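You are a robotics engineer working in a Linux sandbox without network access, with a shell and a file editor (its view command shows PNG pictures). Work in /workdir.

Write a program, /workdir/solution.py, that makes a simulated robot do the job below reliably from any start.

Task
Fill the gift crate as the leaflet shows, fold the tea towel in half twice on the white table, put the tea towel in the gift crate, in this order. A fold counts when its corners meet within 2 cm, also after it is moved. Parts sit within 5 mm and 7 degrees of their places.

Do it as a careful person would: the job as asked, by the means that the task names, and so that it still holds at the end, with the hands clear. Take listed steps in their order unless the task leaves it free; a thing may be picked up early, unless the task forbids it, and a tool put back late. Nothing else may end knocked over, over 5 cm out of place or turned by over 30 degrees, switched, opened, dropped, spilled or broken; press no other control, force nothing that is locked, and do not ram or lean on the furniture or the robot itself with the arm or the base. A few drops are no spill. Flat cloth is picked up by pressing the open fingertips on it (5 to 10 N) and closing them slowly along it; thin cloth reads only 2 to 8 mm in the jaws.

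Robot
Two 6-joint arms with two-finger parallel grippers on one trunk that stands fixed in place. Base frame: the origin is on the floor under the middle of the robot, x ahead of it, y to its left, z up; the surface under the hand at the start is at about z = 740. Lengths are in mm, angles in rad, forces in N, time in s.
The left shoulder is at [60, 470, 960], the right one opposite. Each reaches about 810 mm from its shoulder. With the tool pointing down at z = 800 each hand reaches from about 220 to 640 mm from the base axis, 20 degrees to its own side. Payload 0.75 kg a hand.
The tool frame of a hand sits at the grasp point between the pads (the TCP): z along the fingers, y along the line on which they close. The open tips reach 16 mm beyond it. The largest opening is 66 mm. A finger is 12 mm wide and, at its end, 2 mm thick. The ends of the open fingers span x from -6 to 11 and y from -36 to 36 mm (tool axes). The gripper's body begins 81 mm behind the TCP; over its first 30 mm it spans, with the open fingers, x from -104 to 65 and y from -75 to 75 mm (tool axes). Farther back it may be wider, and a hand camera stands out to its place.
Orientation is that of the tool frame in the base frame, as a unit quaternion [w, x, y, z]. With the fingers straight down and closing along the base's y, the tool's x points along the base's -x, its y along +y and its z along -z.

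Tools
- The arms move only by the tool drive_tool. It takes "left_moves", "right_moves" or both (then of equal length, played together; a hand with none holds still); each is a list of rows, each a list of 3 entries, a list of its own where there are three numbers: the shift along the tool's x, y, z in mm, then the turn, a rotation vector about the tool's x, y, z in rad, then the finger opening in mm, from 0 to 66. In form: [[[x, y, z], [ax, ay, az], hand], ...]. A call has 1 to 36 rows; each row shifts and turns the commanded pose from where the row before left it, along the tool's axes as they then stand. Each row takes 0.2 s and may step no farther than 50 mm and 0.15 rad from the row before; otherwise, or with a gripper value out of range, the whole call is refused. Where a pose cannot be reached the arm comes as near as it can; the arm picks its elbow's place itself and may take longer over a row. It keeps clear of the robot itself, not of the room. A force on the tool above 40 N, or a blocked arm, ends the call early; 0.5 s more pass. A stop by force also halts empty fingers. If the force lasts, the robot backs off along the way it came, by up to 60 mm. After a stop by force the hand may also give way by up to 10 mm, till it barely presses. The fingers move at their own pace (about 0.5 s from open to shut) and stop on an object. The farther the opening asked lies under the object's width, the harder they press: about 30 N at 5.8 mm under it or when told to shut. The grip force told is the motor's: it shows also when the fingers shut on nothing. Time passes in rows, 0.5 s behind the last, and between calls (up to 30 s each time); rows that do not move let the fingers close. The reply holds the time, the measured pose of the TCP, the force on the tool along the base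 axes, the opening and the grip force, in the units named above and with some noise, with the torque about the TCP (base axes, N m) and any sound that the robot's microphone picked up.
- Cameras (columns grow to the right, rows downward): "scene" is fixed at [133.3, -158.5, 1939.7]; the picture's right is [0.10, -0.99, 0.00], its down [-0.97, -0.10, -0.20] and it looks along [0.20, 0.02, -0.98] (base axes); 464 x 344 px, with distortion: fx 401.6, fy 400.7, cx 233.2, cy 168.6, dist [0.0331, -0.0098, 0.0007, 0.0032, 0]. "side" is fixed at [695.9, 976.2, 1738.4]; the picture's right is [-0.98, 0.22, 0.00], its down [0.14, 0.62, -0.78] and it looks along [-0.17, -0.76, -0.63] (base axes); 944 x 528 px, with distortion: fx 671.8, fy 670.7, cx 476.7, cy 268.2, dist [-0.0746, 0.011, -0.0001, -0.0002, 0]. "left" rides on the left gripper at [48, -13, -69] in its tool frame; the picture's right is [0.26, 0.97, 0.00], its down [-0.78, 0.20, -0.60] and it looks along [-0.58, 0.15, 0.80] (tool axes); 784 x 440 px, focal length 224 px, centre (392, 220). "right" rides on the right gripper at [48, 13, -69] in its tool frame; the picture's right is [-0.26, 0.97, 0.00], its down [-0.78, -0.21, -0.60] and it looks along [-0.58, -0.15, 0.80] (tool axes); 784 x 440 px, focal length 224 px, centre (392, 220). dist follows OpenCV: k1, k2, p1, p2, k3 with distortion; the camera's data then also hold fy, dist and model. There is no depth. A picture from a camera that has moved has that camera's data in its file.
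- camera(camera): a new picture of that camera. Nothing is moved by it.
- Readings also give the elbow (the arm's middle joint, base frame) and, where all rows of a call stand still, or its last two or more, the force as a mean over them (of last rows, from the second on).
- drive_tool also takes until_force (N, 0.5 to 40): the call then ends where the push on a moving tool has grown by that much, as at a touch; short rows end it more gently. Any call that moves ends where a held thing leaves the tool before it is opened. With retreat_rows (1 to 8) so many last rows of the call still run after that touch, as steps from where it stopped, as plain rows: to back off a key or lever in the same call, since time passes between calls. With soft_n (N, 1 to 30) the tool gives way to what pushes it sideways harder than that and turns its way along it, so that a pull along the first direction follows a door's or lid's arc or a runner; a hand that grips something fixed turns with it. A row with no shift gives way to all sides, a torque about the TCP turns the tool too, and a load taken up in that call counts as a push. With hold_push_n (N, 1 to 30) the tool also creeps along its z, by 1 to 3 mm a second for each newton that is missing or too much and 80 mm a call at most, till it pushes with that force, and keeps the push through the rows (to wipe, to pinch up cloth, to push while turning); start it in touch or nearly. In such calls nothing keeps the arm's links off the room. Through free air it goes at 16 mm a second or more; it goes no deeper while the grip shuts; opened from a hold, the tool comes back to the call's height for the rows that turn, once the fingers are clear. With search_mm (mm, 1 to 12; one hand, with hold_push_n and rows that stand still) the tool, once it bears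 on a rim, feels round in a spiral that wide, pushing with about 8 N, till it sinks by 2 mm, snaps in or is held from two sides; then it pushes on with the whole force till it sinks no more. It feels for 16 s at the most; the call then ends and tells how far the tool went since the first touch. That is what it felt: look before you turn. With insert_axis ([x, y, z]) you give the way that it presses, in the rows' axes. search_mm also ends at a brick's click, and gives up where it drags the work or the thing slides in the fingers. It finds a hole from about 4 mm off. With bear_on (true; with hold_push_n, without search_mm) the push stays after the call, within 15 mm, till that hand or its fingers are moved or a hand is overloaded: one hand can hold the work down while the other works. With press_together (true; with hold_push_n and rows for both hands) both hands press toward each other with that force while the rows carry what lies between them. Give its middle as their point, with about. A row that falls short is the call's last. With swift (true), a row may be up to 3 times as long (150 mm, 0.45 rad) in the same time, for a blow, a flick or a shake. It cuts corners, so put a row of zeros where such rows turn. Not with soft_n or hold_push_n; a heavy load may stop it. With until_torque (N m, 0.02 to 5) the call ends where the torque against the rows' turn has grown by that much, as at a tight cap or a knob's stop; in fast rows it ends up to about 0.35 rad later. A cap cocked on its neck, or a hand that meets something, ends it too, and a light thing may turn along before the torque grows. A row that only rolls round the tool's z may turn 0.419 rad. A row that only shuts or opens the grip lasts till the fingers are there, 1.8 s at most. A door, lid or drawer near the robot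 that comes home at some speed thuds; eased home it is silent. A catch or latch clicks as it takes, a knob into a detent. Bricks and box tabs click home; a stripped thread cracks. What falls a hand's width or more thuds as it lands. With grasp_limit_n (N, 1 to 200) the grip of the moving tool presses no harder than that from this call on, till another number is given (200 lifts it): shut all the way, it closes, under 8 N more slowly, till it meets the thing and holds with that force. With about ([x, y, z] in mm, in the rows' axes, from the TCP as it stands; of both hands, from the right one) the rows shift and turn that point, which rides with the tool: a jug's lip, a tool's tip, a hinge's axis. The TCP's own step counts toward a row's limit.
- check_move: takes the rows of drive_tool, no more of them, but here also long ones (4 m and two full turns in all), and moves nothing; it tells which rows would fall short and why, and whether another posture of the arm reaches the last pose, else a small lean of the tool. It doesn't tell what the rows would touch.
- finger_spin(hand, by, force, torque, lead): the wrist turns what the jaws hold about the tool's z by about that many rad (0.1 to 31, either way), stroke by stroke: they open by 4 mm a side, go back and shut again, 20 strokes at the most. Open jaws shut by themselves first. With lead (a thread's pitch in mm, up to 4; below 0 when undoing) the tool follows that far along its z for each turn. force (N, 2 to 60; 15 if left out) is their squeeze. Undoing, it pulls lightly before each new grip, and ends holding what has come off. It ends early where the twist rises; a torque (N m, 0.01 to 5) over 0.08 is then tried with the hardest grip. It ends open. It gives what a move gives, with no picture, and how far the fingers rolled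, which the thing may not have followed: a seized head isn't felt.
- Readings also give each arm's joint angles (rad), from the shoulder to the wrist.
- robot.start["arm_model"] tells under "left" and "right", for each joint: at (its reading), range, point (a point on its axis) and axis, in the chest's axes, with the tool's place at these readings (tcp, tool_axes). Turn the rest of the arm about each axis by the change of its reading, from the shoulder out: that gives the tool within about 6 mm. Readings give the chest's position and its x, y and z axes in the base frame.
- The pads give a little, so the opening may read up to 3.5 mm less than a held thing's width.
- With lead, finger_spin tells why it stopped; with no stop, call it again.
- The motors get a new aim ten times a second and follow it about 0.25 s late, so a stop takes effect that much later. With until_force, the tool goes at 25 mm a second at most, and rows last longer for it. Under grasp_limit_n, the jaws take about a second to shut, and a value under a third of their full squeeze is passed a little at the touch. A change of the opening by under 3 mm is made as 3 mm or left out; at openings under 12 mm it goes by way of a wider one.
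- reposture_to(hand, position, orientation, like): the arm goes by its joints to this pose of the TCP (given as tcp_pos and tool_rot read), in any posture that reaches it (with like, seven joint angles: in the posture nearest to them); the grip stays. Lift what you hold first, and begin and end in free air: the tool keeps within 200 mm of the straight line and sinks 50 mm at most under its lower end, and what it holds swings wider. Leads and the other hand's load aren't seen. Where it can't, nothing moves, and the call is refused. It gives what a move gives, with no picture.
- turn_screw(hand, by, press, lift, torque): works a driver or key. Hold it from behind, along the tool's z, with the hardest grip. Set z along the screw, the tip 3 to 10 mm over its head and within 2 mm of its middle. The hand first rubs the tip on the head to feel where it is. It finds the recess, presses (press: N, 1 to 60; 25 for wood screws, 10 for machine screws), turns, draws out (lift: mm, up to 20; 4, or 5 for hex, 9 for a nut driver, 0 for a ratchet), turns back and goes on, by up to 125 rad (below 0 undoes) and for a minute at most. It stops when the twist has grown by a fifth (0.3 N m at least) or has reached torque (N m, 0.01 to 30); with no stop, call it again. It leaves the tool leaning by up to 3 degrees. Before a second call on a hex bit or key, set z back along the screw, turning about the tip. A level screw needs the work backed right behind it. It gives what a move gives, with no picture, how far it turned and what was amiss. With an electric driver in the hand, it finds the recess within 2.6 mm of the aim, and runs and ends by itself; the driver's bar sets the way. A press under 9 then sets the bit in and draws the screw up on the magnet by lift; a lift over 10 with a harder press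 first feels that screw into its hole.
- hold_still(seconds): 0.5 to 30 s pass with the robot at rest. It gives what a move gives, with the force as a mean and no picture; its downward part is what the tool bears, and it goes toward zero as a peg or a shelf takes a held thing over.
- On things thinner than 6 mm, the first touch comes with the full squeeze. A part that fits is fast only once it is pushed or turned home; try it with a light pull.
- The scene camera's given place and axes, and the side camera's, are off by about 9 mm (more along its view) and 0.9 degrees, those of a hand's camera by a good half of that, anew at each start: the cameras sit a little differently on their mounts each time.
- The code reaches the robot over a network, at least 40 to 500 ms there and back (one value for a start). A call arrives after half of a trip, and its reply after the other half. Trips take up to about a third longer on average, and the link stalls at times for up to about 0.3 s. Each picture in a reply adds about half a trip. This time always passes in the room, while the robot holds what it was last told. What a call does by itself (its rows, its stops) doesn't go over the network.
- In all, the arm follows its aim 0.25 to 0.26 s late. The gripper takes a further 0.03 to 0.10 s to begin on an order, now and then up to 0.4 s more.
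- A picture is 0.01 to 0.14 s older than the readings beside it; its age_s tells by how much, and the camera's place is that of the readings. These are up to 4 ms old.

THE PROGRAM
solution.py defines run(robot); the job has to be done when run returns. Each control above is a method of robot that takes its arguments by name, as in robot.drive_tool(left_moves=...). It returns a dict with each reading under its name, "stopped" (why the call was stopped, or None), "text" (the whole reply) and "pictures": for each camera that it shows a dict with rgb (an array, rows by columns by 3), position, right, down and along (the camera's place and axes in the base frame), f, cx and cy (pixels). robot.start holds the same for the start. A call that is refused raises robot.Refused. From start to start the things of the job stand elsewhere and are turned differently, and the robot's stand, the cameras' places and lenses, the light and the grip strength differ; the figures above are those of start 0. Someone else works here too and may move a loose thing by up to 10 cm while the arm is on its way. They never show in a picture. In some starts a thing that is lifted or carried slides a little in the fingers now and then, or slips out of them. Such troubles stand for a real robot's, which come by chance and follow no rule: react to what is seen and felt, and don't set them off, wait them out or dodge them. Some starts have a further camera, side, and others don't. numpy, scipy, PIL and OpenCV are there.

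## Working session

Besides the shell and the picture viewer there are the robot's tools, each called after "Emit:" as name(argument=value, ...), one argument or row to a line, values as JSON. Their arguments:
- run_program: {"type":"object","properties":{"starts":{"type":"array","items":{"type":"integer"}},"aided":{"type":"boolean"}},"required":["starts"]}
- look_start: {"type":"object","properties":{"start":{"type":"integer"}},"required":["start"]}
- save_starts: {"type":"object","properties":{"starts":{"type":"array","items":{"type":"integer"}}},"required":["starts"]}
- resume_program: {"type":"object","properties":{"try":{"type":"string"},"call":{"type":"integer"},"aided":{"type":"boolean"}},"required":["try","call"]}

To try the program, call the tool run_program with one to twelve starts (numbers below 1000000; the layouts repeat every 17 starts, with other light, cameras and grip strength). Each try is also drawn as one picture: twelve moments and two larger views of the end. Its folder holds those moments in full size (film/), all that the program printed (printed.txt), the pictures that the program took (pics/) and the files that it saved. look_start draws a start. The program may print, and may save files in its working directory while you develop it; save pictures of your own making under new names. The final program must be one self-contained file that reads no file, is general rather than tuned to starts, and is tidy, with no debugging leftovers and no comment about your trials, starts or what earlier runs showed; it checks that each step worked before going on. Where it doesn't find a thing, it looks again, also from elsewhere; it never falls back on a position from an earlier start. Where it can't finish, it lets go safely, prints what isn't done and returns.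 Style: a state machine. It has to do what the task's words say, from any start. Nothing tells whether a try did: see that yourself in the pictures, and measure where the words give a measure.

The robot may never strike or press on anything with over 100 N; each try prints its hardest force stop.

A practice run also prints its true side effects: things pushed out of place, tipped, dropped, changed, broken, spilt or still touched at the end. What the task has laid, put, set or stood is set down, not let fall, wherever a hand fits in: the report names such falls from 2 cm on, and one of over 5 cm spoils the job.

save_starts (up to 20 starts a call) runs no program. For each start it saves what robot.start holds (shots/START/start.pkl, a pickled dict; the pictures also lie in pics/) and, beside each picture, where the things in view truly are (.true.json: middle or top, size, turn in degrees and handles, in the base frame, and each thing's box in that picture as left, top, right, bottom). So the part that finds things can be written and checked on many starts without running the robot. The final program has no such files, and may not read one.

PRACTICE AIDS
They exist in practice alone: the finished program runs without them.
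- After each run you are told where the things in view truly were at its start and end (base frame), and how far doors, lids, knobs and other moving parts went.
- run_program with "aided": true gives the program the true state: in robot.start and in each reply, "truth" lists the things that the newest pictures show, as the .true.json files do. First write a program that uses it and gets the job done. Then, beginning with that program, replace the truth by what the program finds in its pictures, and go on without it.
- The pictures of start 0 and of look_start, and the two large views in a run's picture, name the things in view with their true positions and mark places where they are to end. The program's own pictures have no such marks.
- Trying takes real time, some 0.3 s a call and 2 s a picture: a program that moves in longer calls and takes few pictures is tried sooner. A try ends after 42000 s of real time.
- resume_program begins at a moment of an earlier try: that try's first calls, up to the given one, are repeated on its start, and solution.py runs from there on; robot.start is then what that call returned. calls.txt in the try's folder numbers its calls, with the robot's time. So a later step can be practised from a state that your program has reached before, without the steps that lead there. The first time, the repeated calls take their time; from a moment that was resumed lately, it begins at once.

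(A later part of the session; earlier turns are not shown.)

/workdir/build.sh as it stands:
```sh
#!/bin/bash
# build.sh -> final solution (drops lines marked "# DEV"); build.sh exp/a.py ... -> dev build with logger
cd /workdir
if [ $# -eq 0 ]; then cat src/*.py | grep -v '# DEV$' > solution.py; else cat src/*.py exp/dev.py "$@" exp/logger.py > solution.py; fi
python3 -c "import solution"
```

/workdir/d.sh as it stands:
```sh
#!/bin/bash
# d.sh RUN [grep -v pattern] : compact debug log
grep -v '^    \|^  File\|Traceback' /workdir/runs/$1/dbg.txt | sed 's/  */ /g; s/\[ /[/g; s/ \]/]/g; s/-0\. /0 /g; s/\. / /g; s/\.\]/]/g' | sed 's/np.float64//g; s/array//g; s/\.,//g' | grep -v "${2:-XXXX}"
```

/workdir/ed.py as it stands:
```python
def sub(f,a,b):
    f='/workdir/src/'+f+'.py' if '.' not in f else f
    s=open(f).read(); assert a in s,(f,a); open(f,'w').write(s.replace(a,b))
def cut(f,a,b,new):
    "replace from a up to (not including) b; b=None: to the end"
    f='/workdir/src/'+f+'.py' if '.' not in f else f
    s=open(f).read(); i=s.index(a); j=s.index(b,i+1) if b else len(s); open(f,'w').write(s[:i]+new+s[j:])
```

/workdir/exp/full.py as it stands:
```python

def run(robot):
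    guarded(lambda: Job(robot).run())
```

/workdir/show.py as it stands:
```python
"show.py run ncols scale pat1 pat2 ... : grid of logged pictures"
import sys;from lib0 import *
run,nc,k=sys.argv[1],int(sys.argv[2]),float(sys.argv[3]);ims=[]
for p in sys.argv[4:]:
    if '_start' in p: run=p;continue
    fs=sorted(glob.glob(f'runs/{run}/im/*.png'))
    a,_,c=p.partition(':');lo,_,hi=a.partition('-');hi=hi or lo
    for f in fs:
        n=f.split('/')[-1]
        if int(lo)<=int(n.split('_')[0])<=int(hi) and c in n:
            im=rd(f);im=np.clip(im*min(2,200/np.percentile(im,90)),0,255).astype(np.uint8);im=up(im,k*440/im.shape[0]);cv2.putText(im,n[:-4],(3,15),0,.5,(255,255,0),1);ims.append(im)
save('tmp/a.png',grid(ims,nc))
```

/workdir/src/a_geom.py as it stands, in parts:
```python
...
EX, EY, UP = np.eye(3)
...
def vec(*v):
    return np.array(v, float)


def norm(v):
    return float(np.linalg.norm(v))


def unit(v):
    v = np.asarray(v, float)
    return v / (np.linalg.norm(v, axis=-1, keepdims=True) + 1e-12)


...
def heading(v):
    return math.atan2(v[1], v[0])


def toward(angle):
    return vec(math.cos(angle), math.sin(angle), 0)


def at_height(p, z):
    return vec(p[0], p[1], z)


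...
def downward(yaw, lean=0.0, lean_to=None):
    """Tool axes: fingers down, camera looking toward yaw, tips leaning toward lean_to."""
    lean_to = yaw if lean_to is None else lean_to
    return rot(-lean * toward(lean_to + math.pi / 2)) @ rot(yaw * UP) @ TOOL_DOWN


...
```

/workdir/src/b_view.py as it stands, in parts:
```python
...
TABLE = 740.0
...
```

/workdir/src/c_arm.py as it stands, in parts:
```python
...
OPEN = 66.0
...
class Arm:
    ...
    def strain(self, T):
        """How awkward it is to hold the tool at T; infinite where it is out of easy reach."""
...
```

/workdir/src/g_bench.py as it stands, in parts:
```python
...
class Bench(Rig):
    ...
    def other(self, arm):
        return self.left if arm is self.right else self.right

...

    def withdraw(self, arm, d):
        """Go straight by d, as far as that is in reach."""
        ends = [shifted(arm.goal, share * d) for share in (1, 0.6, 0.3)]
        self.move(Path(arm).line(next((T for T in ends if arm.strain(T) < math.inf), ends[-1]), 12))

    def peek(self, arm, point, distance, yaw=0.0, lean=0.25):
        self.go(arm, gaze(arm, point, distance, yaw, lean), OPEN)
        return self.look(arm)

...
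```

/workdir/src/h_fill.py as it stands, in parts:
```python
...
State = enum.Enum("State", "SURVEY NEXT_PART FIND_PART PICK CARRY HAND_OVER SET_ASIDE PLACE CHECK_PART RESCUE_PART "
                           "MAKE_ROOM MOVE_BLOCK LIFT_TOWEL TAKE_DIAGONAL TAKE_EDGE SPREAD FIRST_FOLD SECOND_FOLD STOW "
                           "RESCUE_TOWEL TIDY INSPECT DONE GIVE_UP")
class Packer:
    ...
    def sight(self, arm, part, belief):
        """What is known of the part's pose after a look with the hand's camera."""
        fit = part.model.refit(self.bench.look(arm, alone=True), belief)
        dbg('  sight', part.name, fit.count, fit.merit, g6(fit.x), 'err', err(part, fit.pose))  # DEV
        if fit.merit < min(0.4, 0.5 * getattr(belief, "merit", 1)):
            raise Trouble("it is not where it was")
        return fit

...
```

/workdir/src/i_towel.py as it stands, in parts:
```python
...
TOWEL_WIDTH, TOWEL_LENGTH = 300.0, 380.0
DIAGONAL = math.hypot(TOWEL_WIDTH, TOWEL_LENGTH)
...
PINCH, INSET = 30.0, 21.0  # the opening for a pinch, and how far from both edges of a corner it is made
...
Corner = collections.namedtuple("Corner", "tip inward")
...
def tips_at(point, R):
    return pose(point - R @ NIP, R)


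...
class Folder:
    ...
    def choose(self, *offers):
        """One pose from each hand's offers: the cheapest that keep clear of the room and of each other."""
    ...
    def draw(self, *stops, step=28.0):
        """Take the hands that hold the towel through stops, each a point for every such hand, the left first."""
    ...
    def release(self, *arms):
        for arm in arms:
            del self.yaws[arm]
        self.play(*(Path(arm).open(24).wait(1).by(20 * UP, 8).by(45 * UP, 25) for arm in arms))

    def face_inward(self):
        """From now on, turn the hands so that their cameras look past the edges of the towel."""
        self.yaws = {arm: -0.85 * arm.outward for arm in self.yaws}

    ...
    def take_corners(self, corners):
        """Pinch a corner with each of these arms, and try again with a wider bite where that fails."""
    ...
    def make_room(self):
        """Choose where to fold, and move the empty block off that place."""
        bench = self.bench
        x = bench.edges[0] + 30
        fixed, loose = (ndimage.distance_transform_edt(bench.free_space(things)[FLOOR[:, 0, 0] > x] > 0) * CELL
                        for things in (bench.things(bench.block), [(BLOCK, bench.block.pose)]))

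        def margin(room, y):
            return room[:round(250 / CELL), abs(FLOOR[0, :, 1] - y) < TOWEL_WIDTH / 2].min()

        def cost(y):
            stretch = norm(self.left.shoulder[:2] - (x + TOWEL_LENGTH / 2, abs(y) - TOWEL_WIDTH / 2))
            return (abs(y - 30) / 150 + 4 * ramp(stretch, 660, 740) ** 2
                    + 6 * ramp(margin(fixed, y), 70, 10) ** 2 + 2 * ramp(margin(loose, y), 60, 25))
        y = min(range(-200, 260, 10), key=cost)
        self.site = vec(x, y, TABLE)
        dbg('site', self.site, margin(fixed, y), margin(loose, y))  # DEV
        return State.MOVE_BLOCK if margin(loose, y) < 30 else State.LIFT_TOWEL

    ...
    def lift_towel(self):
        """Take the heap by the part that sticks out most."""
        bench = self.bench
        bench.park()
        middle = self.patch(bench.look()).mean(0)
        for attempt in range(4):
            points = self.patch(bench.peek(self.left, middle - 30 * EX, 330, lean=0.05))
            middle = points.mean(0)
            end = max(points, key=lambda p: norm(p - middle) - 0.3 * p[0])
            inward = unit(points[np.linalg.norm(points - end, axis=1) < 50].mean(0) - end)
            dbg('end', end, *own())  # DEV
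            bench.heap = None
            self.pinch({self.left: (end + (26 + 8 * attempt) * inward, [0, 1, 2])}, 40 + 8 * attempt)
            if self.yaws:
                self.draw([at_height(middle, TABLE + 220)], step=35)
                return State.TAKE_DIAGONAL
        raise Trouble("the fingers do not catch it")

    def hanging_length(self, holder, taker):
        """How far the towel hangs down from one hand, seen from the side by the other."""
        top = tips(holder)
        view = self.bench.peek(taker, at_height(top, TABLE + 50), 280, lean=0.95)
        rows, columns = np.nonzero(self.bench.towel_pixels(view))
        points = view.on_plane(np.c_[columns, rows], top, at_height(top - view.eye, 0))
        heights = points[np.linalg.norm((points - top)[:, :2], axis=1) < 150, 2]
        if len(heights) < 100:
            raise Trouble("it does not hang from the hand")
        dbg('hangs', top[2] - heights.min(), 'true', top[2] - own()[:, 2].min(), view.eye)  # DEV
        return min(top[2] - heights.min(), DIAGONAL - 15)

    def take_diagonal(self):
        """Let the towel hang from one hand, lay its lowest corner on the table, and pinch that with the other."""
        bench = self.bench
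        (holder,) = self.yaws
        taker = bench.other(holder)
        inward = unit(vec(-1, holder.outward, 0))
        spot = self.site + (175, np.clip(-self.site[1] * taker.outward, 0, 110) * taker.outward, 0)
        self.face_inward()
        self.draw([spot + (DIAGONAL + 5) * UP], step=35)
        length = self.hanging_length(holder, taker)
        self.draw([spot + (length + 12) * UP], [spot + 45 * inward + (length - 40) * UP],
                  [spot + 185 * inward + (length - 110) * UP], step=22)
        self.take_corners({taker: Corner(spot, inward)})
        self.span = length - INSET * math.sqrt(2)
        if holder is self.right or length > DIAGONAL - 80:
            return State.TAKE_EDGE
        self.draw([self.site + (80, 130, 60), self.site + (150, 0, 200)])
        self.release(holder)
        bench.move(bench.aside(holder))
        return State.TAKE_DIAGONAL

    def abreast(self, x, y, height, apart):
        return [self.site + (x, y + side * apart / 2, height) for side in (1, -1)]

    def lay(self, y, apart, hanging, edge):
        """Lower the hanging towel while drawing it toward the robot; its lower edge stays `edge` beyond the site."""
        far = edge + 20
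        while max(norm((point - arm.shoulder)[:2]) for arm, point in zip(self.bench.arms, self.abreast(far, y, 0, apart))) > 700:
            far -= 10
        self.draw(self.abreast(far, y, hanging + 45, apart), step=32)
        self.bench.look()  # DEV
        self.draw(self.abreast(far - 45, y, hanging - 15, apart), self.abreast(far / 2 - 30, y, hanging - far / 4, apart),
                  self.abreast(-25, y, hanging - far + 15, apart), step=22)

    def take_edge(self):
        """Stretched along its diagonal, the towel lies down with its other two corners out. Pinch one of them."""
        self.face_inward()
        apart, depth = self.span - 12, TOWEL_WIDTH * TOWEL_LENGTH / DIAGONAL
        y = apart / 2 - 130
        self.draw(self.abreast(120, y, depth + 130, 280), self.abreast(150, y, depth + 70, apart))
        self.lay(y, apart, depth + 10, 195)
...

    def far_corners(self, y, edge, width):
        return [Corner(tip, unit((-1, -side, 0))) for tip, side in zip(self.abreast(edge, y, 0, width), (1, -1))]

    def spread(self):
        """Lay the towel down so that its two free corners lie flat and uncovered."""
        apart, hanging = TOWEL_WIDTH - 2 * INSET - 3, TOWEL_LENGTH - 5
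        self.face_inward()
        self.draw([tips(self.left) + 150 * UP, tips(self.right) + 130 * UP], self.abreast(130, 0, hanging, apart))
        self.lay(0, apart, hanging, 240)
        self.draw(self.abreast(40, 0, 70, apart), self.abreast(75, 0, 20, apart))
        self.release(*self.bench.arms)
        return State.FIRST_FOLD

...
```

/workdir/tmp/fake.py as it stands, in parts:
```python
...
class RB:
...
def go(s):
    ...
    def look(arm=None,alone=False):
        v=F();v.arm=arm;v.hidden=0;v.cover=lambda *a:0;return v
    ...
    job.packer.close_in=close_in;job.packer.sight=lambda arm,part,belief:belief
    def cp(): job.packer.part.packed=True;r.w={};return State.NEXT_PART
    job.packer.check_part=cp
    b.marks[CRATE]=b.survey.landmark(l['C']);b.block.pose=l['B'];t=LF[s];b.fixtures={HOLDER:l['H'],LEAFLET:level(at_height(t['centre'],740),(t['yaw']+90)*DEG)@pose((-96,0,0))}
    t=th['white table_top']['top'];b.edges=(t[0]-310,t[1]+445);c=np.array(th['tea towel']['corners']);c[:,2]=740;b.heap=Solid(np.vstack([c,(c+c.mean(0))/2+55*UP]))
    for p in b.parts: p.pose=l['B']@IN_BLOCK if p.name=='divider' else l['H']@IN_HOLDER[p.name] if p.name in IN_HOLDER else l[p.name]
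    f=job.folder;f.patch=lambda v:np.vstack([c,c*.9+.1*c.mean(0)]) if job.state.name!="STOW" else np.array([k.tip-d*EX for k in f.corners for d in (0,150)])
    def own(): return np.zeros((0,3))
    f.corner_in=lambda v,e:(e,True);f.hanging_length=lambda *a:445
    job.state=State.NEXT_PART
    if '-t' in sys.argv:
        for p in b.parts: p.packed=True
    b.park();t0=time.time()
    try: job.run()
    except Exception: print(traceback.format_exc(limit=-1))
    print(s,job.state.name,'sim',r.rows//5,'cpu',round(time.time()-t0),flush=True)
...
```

```bash
cd /workdir && ./d.sh 017_start30 'rec \| off \|route' | tail -n +5 | cut -c1-190
```

```text
[9 373s] pinched (2.9, ([4 -0 0]), (14.8))
[11 375s] lifted [2.6] [539 86 741] [462 132 741] [265 61 747] [388 98 762]
[12 378s] drew [2.6] [422 79 956] | [551 112 741] [462 132 741] [389 72 932] [446 126 777]
[12 378s] == TAKE_DIAGONAL
[13 381s] drew [2.6] [419 1 1223] | [486 -40 828] [396 3 903] [394 -9 1189] [449 33 1046]
[15 383s] hangs 374.95 true 392.24 [207.2 -260.14 998.12]
[16 388s] drew [2.6] [289 133 1004] | [476 -43 741] [355 34 741] [252 137 984] [302 182 813]
[18 390s] corner right True [68 -55] 156 true [-10 12 1]
[18 390s] pinch ('right', ([460 -43 743]), 21, 21)
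[22 398s] pinched (10.2, ([-2 6 1]), (11.9))
[24 400s] lifted [10.2] [475 -38 764] [355 34 741] [251 138 982] [306 176 810]
[25 402s] drew [2.6, 10.2] [324 201 800] [390 70 936] | [411 76 935] [359 47 741] [288 207 779] [334 186 741]
[27 412s] == TAKE_DIAGONAL
[28 415s] drew [10.2] [418 71 1225] | [431 79 1237] [435 54 960] [454 128 764] [426 64 865]
[30 417s] hangs 475.39 true 459.58 [178.76 314.2 1006.35]
[31 421s] drew [10.2] [285 -60 1100] | [302 -46 1099] [333 -121 859] [368 117 742] [288 -89 741]
[33 423s] corner left True [-32 36] -125 true [-19 11 3]
[33 423s] pinch ('left', ([369 82 743]), 10, 21)
[37 436s] pinched (4.5, ([2 0 -1]), (14.8))
[38 438s] STOP stopped in row 4 (left hand): the held thing left the tool; the commanded pose is now the measured one
[40 439s] lifted [0.0] [302 -45 1101] [337 -100 858] [368 104 744] [275 -84 741]
[42 441s] corner left True [-17 -0] -99 true [-2 -1 4]
[42 441s] pinch ('left', ([365 73 743]), -54, 14)
[46 454s] pinched (2.9, ([1 -2 -0]), (10.7))
[48 455s] lifted [2.7] [302 -45 1101] [335 -112 860] [356 90 769] [274 -83 741]
[48 455s] == TAKE_EDGE
[49 461s] drew [2.7, 10.1] [393 369 1044] [394 -58 1047] | [410 -45 1046] [360 82 845] [383 385 1040] [394 234 816]
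[50 462s] drew [2.7, 10.1] [456 368 1026] [457 -58 1030] | [474 -45 1032] [456 80 822] [446 384 1022] [480 234 799]
[52 468s] drew [2.7, 10.1] [220 366 786] [217 -57 787] | [234 -44 781] [336 77 741] [210 382 785] [386 226 750]
[53 469s] drew [2.7, 10.1] [227 357 769] [227 -48 772] | [244 -35 766] [336 77 741] [218 373 769] [386 226 750]
[60 476s] TROUBLE TAKE_EDGE a corner is not to be seen
```

```bash
cd /workdir && python3 show.py 017_start30 3 0.55 15 18 24 30 33 42 48 51 56 | cat
```

```text
(no output)
```

View /workdir/tmp/a.png

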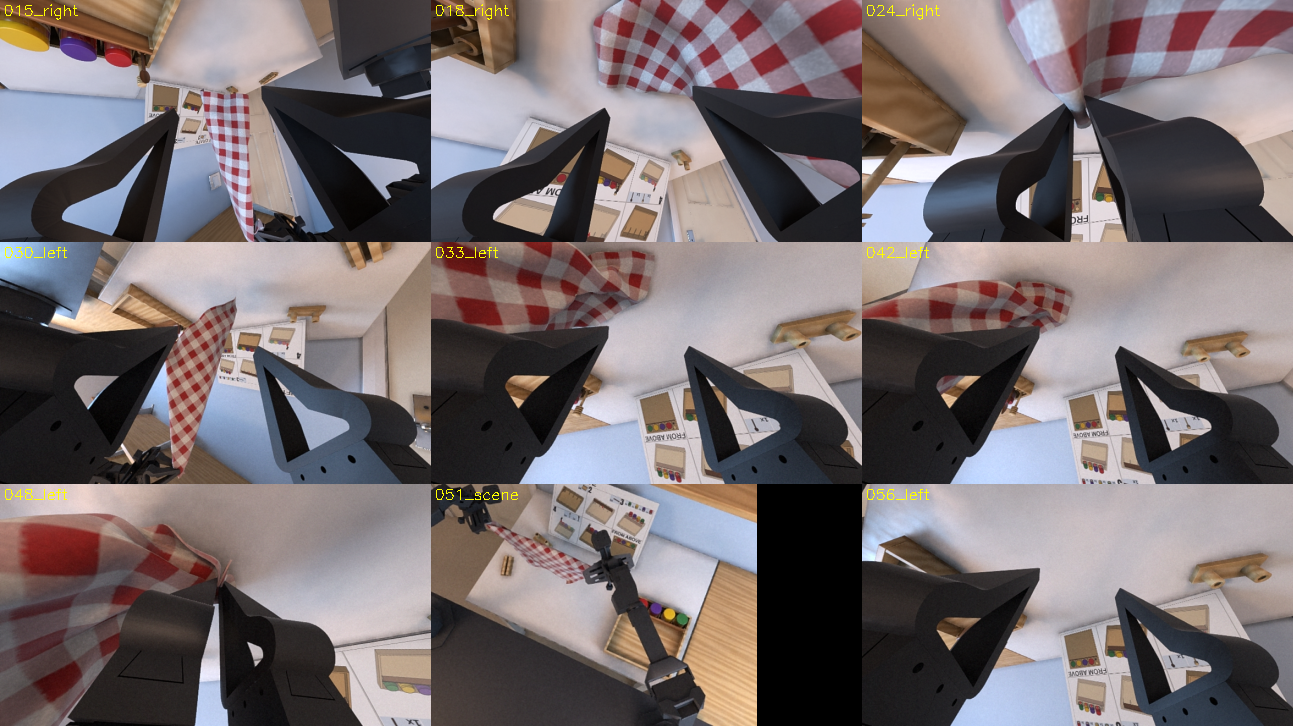

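```bash
cd /workdir && cat > tmp/e.py <<'EOF'
import sys; sys.path.insert(0,'/workdir')
from ed import *
f='i_towel'
sub(f,'x = bench.edges[0] + 30','x = max(bench.edges[0] + 40, 280)')
sub(f,'''        view = self.bench.peek(taker, at_height(top, TABLE + 50), 280, lean=0.95)
''','''        offers = []
        for aside, distance, height in itertools.product(np.arange(-3, 4) * 0.3, (170, 210), (60, 100, 140)):
            way = heading(top - taker.shoulder) + aside
            T = tips_at(at_height(top, TABLE + height) - distance * toward(way), downward(way, 0.5))
            offers.append((taker.strain(T) + abs(aside) + height / 40 - distance / 100, T))
        self.bench.go(taker, *self.choose(offers), OPEN)
        view = self.bench.look(taker)
''')
cut(f,'    def take_diagonal','    def far_corners','''    def take_diagonal(self):
        """Let the towel hang from one hand, trail its lowest corner over the table, and pinch that with the other."""
        bench = self.bench
        (holder,) = self.yaws
        taker = bench.other(holder)
        inward = unit(vec(-0.6, holder.outward, 0))
        end = self.site + (45, 110 * holder.outward, 0)
        while norm((end - 270 * inward - holder.shoulder)[:2]) > 660:
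            end = end + 10 * holder.outward * EY
        self.face_inward()
        self.draw([end - 270 * inward + DIAGONAL * UP], step=35)
        length = self.hanging_length(holder, taker)
        self.draw(*([end - rest * inward + (length + height) * UP] for rest, height in ((270, 15), (160, -65), (0, -85))),
                  step=22)
        self.take_corners({taker: Corner(end - 140 * inward, inward)})
        self.span, self.swaps = length - INSET * math.sqrt(2), self.swaps + 1
        if length > DIAGONAL - 60 and holder.width < 6 or self.swaps > 3:
            return State.TAKE_EDGE
        stops = {holder: end + (30, 0, 50), taker: end - 190 * inward + 260 * UP}
        self.draw([stops[arm] for arm in bench.arms])
        self.release(holder)
        bench.withdraw(holder, vec(0, 120 * holder.outward, 60), 40)
        return State.TAKE_DIAGONAL

    def abreast(self, x, y, height, apart):
        return [self.site + (x, y + side * apart / 2, height) for side in (1, -1)]

    def farthest(self, x, y, apart):
        """How far, up to x, both hands can go beyond the site."""
        while max(norm((point - arm.shoulder)[:2]) for arm, point in zip(self.bench.arms, self.abreast(x, y, 0, apart))) > 700:
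            x -= 10
        return x

    def lay(self, y, apart, hanging, edge):
        """Lower the hanging towel while drawing it toward the robot; its lower edge stays `edge` beyond the site."""
        far = self.farthest(edge + 30, y, apart)
        self.draw(self.abreast(far, y, hanging + 45, apart), step=32)
        self.bench.look()  # DEV
        self.draw(self.abreast(far - 45, y, hanging - 15, apart), self.abreast(far / 2 - 30, y, hanging - far / 4, apart),
                  self.abreast(-20, y, hanging - far + 30, apart), step=22)

    def take_edge(self):
        """Held along its diagonal, the towel trails its other two corners over the table. Pinch one of them."""
        self.face_inward()
        apart = self.span - 25
        y = apart / 2 - 130
        far = self.farthest(575 - self.site[0], y, apart)
        self.draw(self.abreast(120, y, 370, 280), self.abreast(far, y, 305, apart))
        self.bench.look()  # DEV
        self.draw(self.abreast(0.35 * far, y, 140, apart), self.abreast(0, y, 120, apart), step=22)
        self.bench.look()  # DEV
        left, right = self.abreast(0, y, 0, apart)
        self.draw([left + (35, -20, 25), right + 100 * UP])
        self.release(self.left)
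        self.take_corners({self.left: Corner(right + (170, TOWEL_WIDTH ** 2 / DIAGONAL - 55, 0), unit((-1, 0.4, 0)))})
        return State.SPREAD

''')
sub(f,'apart, hanging = TOWEL_WIDTH - 2 * INSET - 3, TOWEL_LENGTH - 5','apart, hanging = TOWEL_WIDTH - 2 * INSET - 25, TOWEL_LENGTH - 5')
sub(f,'            bench.heap = None\n','            bench.heap, self.swaps = None, 0\n')
sub('g_bench','def withdraw(self, arm, d):','def withdraw(self, arm, d, step=12.0):')
sub('g_bench','ends[-1]), 12))','ends[-1]), step))')
sub('tmp/fake.py','f.hanging_length=lambda *a:445','hl=f.hanging_length\n    def hl2(*a):\n        try: hl(*a)\n        except AttributeError: return 445 if f.swaps else 400\n    f.hanging_length=hl2')
# divider / utensil tweaks
sub('h_fill','min(0.4, 0.5 * getattr(belief, "merit", 1))','(0.4 if isinstance(belief, Belief) else 0.22)')
EOF
python3 tmp/e.py;  python3 tmp/fake.py -t | grep -v 'site\|DONE'; ./build.sh exp/full.py; ./d.sh 011_start25 'rec \| off \|route' | sed -n '/pick dipper/,/MAKE_ROOM/p' | cut -c1-150 | grep -v == | tail -22
```

```text
   TROUBLE TAKE_DIAGONAL the hands cannot get there
1 GIVE_UP sim 54 cpu 2
   block to [418. 376. 740.]
   TROUBLE TAKE_DIAGONAL the hands cannot get there
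5 GIVE_UP sim 70 cpu 2
   block to [466. 352. 740.]
   TROUBLE TAKE_DIAGONAL the hands cannot get there
7 GIVE_UP sim 71 cpu 1
   TROUBLE TAKE_DIAGONAL the hands cannot get there
11 GIVE_UP sim 55 cpu 1
   block to [598. 280. 740.]
   TROUBLE TAKE_DIAGONAL the hands cannot get there
15 GIVE_UP sim 48 cpu 1
   block to [418. 304. 740.]
[257 357s] crate right 7 0.93 [0.3 -0.3 -0.4 0 0 -0]
[258 357s] crate left 40 0.71 [0.6 -0.8 -0.5 0.3 -0.1 -0.1]
[258 357s] load left dipper 17.5 30 0.58 [1.6 0.2 5 0.4 -0.5 -0.2] err [2 -5.3 -4.2 0 0.9 1] [0.8 1.8 -4.2]
[258 357s] load right dipper 17.5 27 0.9 [-3.4 -1.1 -1.4 -0.6 1.3 0.3] err [3.4 -6.2 -1.5 0 1.3 1] [1.4 3.4 -1.5]
[262 361s] crate right 8 0.92 [1 -0.6 -0.9 0 0 0]
[263 361s] crate left 32 0.59 [0.1 1.2 -0.2 -0.1 0.1 -0.1]
[263 361s] load left dipper 17.5 22 0.8 [-0.5 -0.2 -1.2 0.3 0.3 -0.2] err [3.7 -6.6 -1 0 0.7 1] [1.8 3.8 -1]
[263 361s] load right dipper 17.5 19 0.91 [0.5 0.2 0.8 -0.3 -0.2 0.2] err [3.8 -6.2 -1.9 0 0.5 1] [1.4 3.8 -1.9]
[267 367s] sink 0 [-0.6 1.2 26 0.3 -0.2 -0.2] [0.8 0.1 4.4]
[268 368s] sink 0 [1 1.4 25.8 0.1 -0.7 0.2] [-1.1 -1.1 7]
[269 369s] sink 1 [0.5 0.9 25.7 0.3 -0.5 0.2] [0.5 0.8 6.7]
[270 375s] sink 2 [-0.3 -0.4 25.6 0 0.5 0.1] [-4.7 -2.9 4.7]
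[271 381s] sink 3 [-0.9 -0.5 25.7 -0.2 0.1 0] [-3.8 -1.7 5]
[272 387s] sink 4 [0.7 -1.6 25.4 0 0.1 -0.1] [-5.5 -3.9 4]
[273 392s] sink 5 [0.4 -1.4 25.2 0.1 -0.3 -0.2] [-4.8 -2.8 5.9]
[274 398s] sink 6 [-2.3 3.1 18.9 -0.2 0.6 0] [-4.7 -2.8 0.7]
[275 400s] sink 0 [-1.1 -0.4 4.5 0.1 0.4 -0] [-0.4 0.9 1.1]
[276 401s] sink 0 [0.1 -0.2 -2.8 -0.4 0 0] [0.3 -0.3 1.9]
[279 404s] crate right 9 0.75 [0.8 0.2 0.6 0 0 -0.2]
[280 404s] crate left 20 0.6 [0.8 -0.6 -0.2 0.3 0 -0.1]
[280 404s] verify dipper left 35 0.39 [0.3 -5.7 10.8 -3.6 0.6 0] true [-0.6 -8.7 -0.5 -62 9]
[280 404s] verify dipper right 21 0.33 [-0.8 -6.6 11.4 -3.9 -0.1 -0.2] true [-0.6 -8.7 -0.5 -62 9]
```

```bash
cd /workdir && wc -l src/*.py exp/*.py && cat build.sh
```

```text
   177 src/a_geom.py
   236 src/b_view.py
   205 src/c_arm.py
   201 src/d_rig.py
   216 src/e_models.py
   180 src/f_plan.py
   233 src/g_bench.py
   300 src/h_fill.py
   362 src/i_towel.py
    66 src/j_job.py
    22 exp/aid.py
    84 exp/core0.py
    35 exp/crate0.py
    68 exp/dev.py
    46 exp/e1.py
    23 exp/e2.py
    16 exp/e3.py
     7 exp/e4.py
    13 exp/e5.py
    22 exp/e6.py
     3 exp/full.py
    42 exp/logger.py
    41 exp/p1.py
    40 exp/p2.py
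     3 exp/res.py
    11 exp/v1.py
    24 exp/v2.py
  2676 total
#!/bin/bash
# build.sh -> final solution (drops lines marked "# DEV"); build.sh exp/a.py ... -> dev build with logger
cd /workdir
if [ $# -eq 0 ]; then cat src/*.py | grep -v '# DEV$' > solution.py; else cat src/*.py exp/dev.py "$@" exp/logger.py > solution.py; fi
python3 -c "import solution"
```

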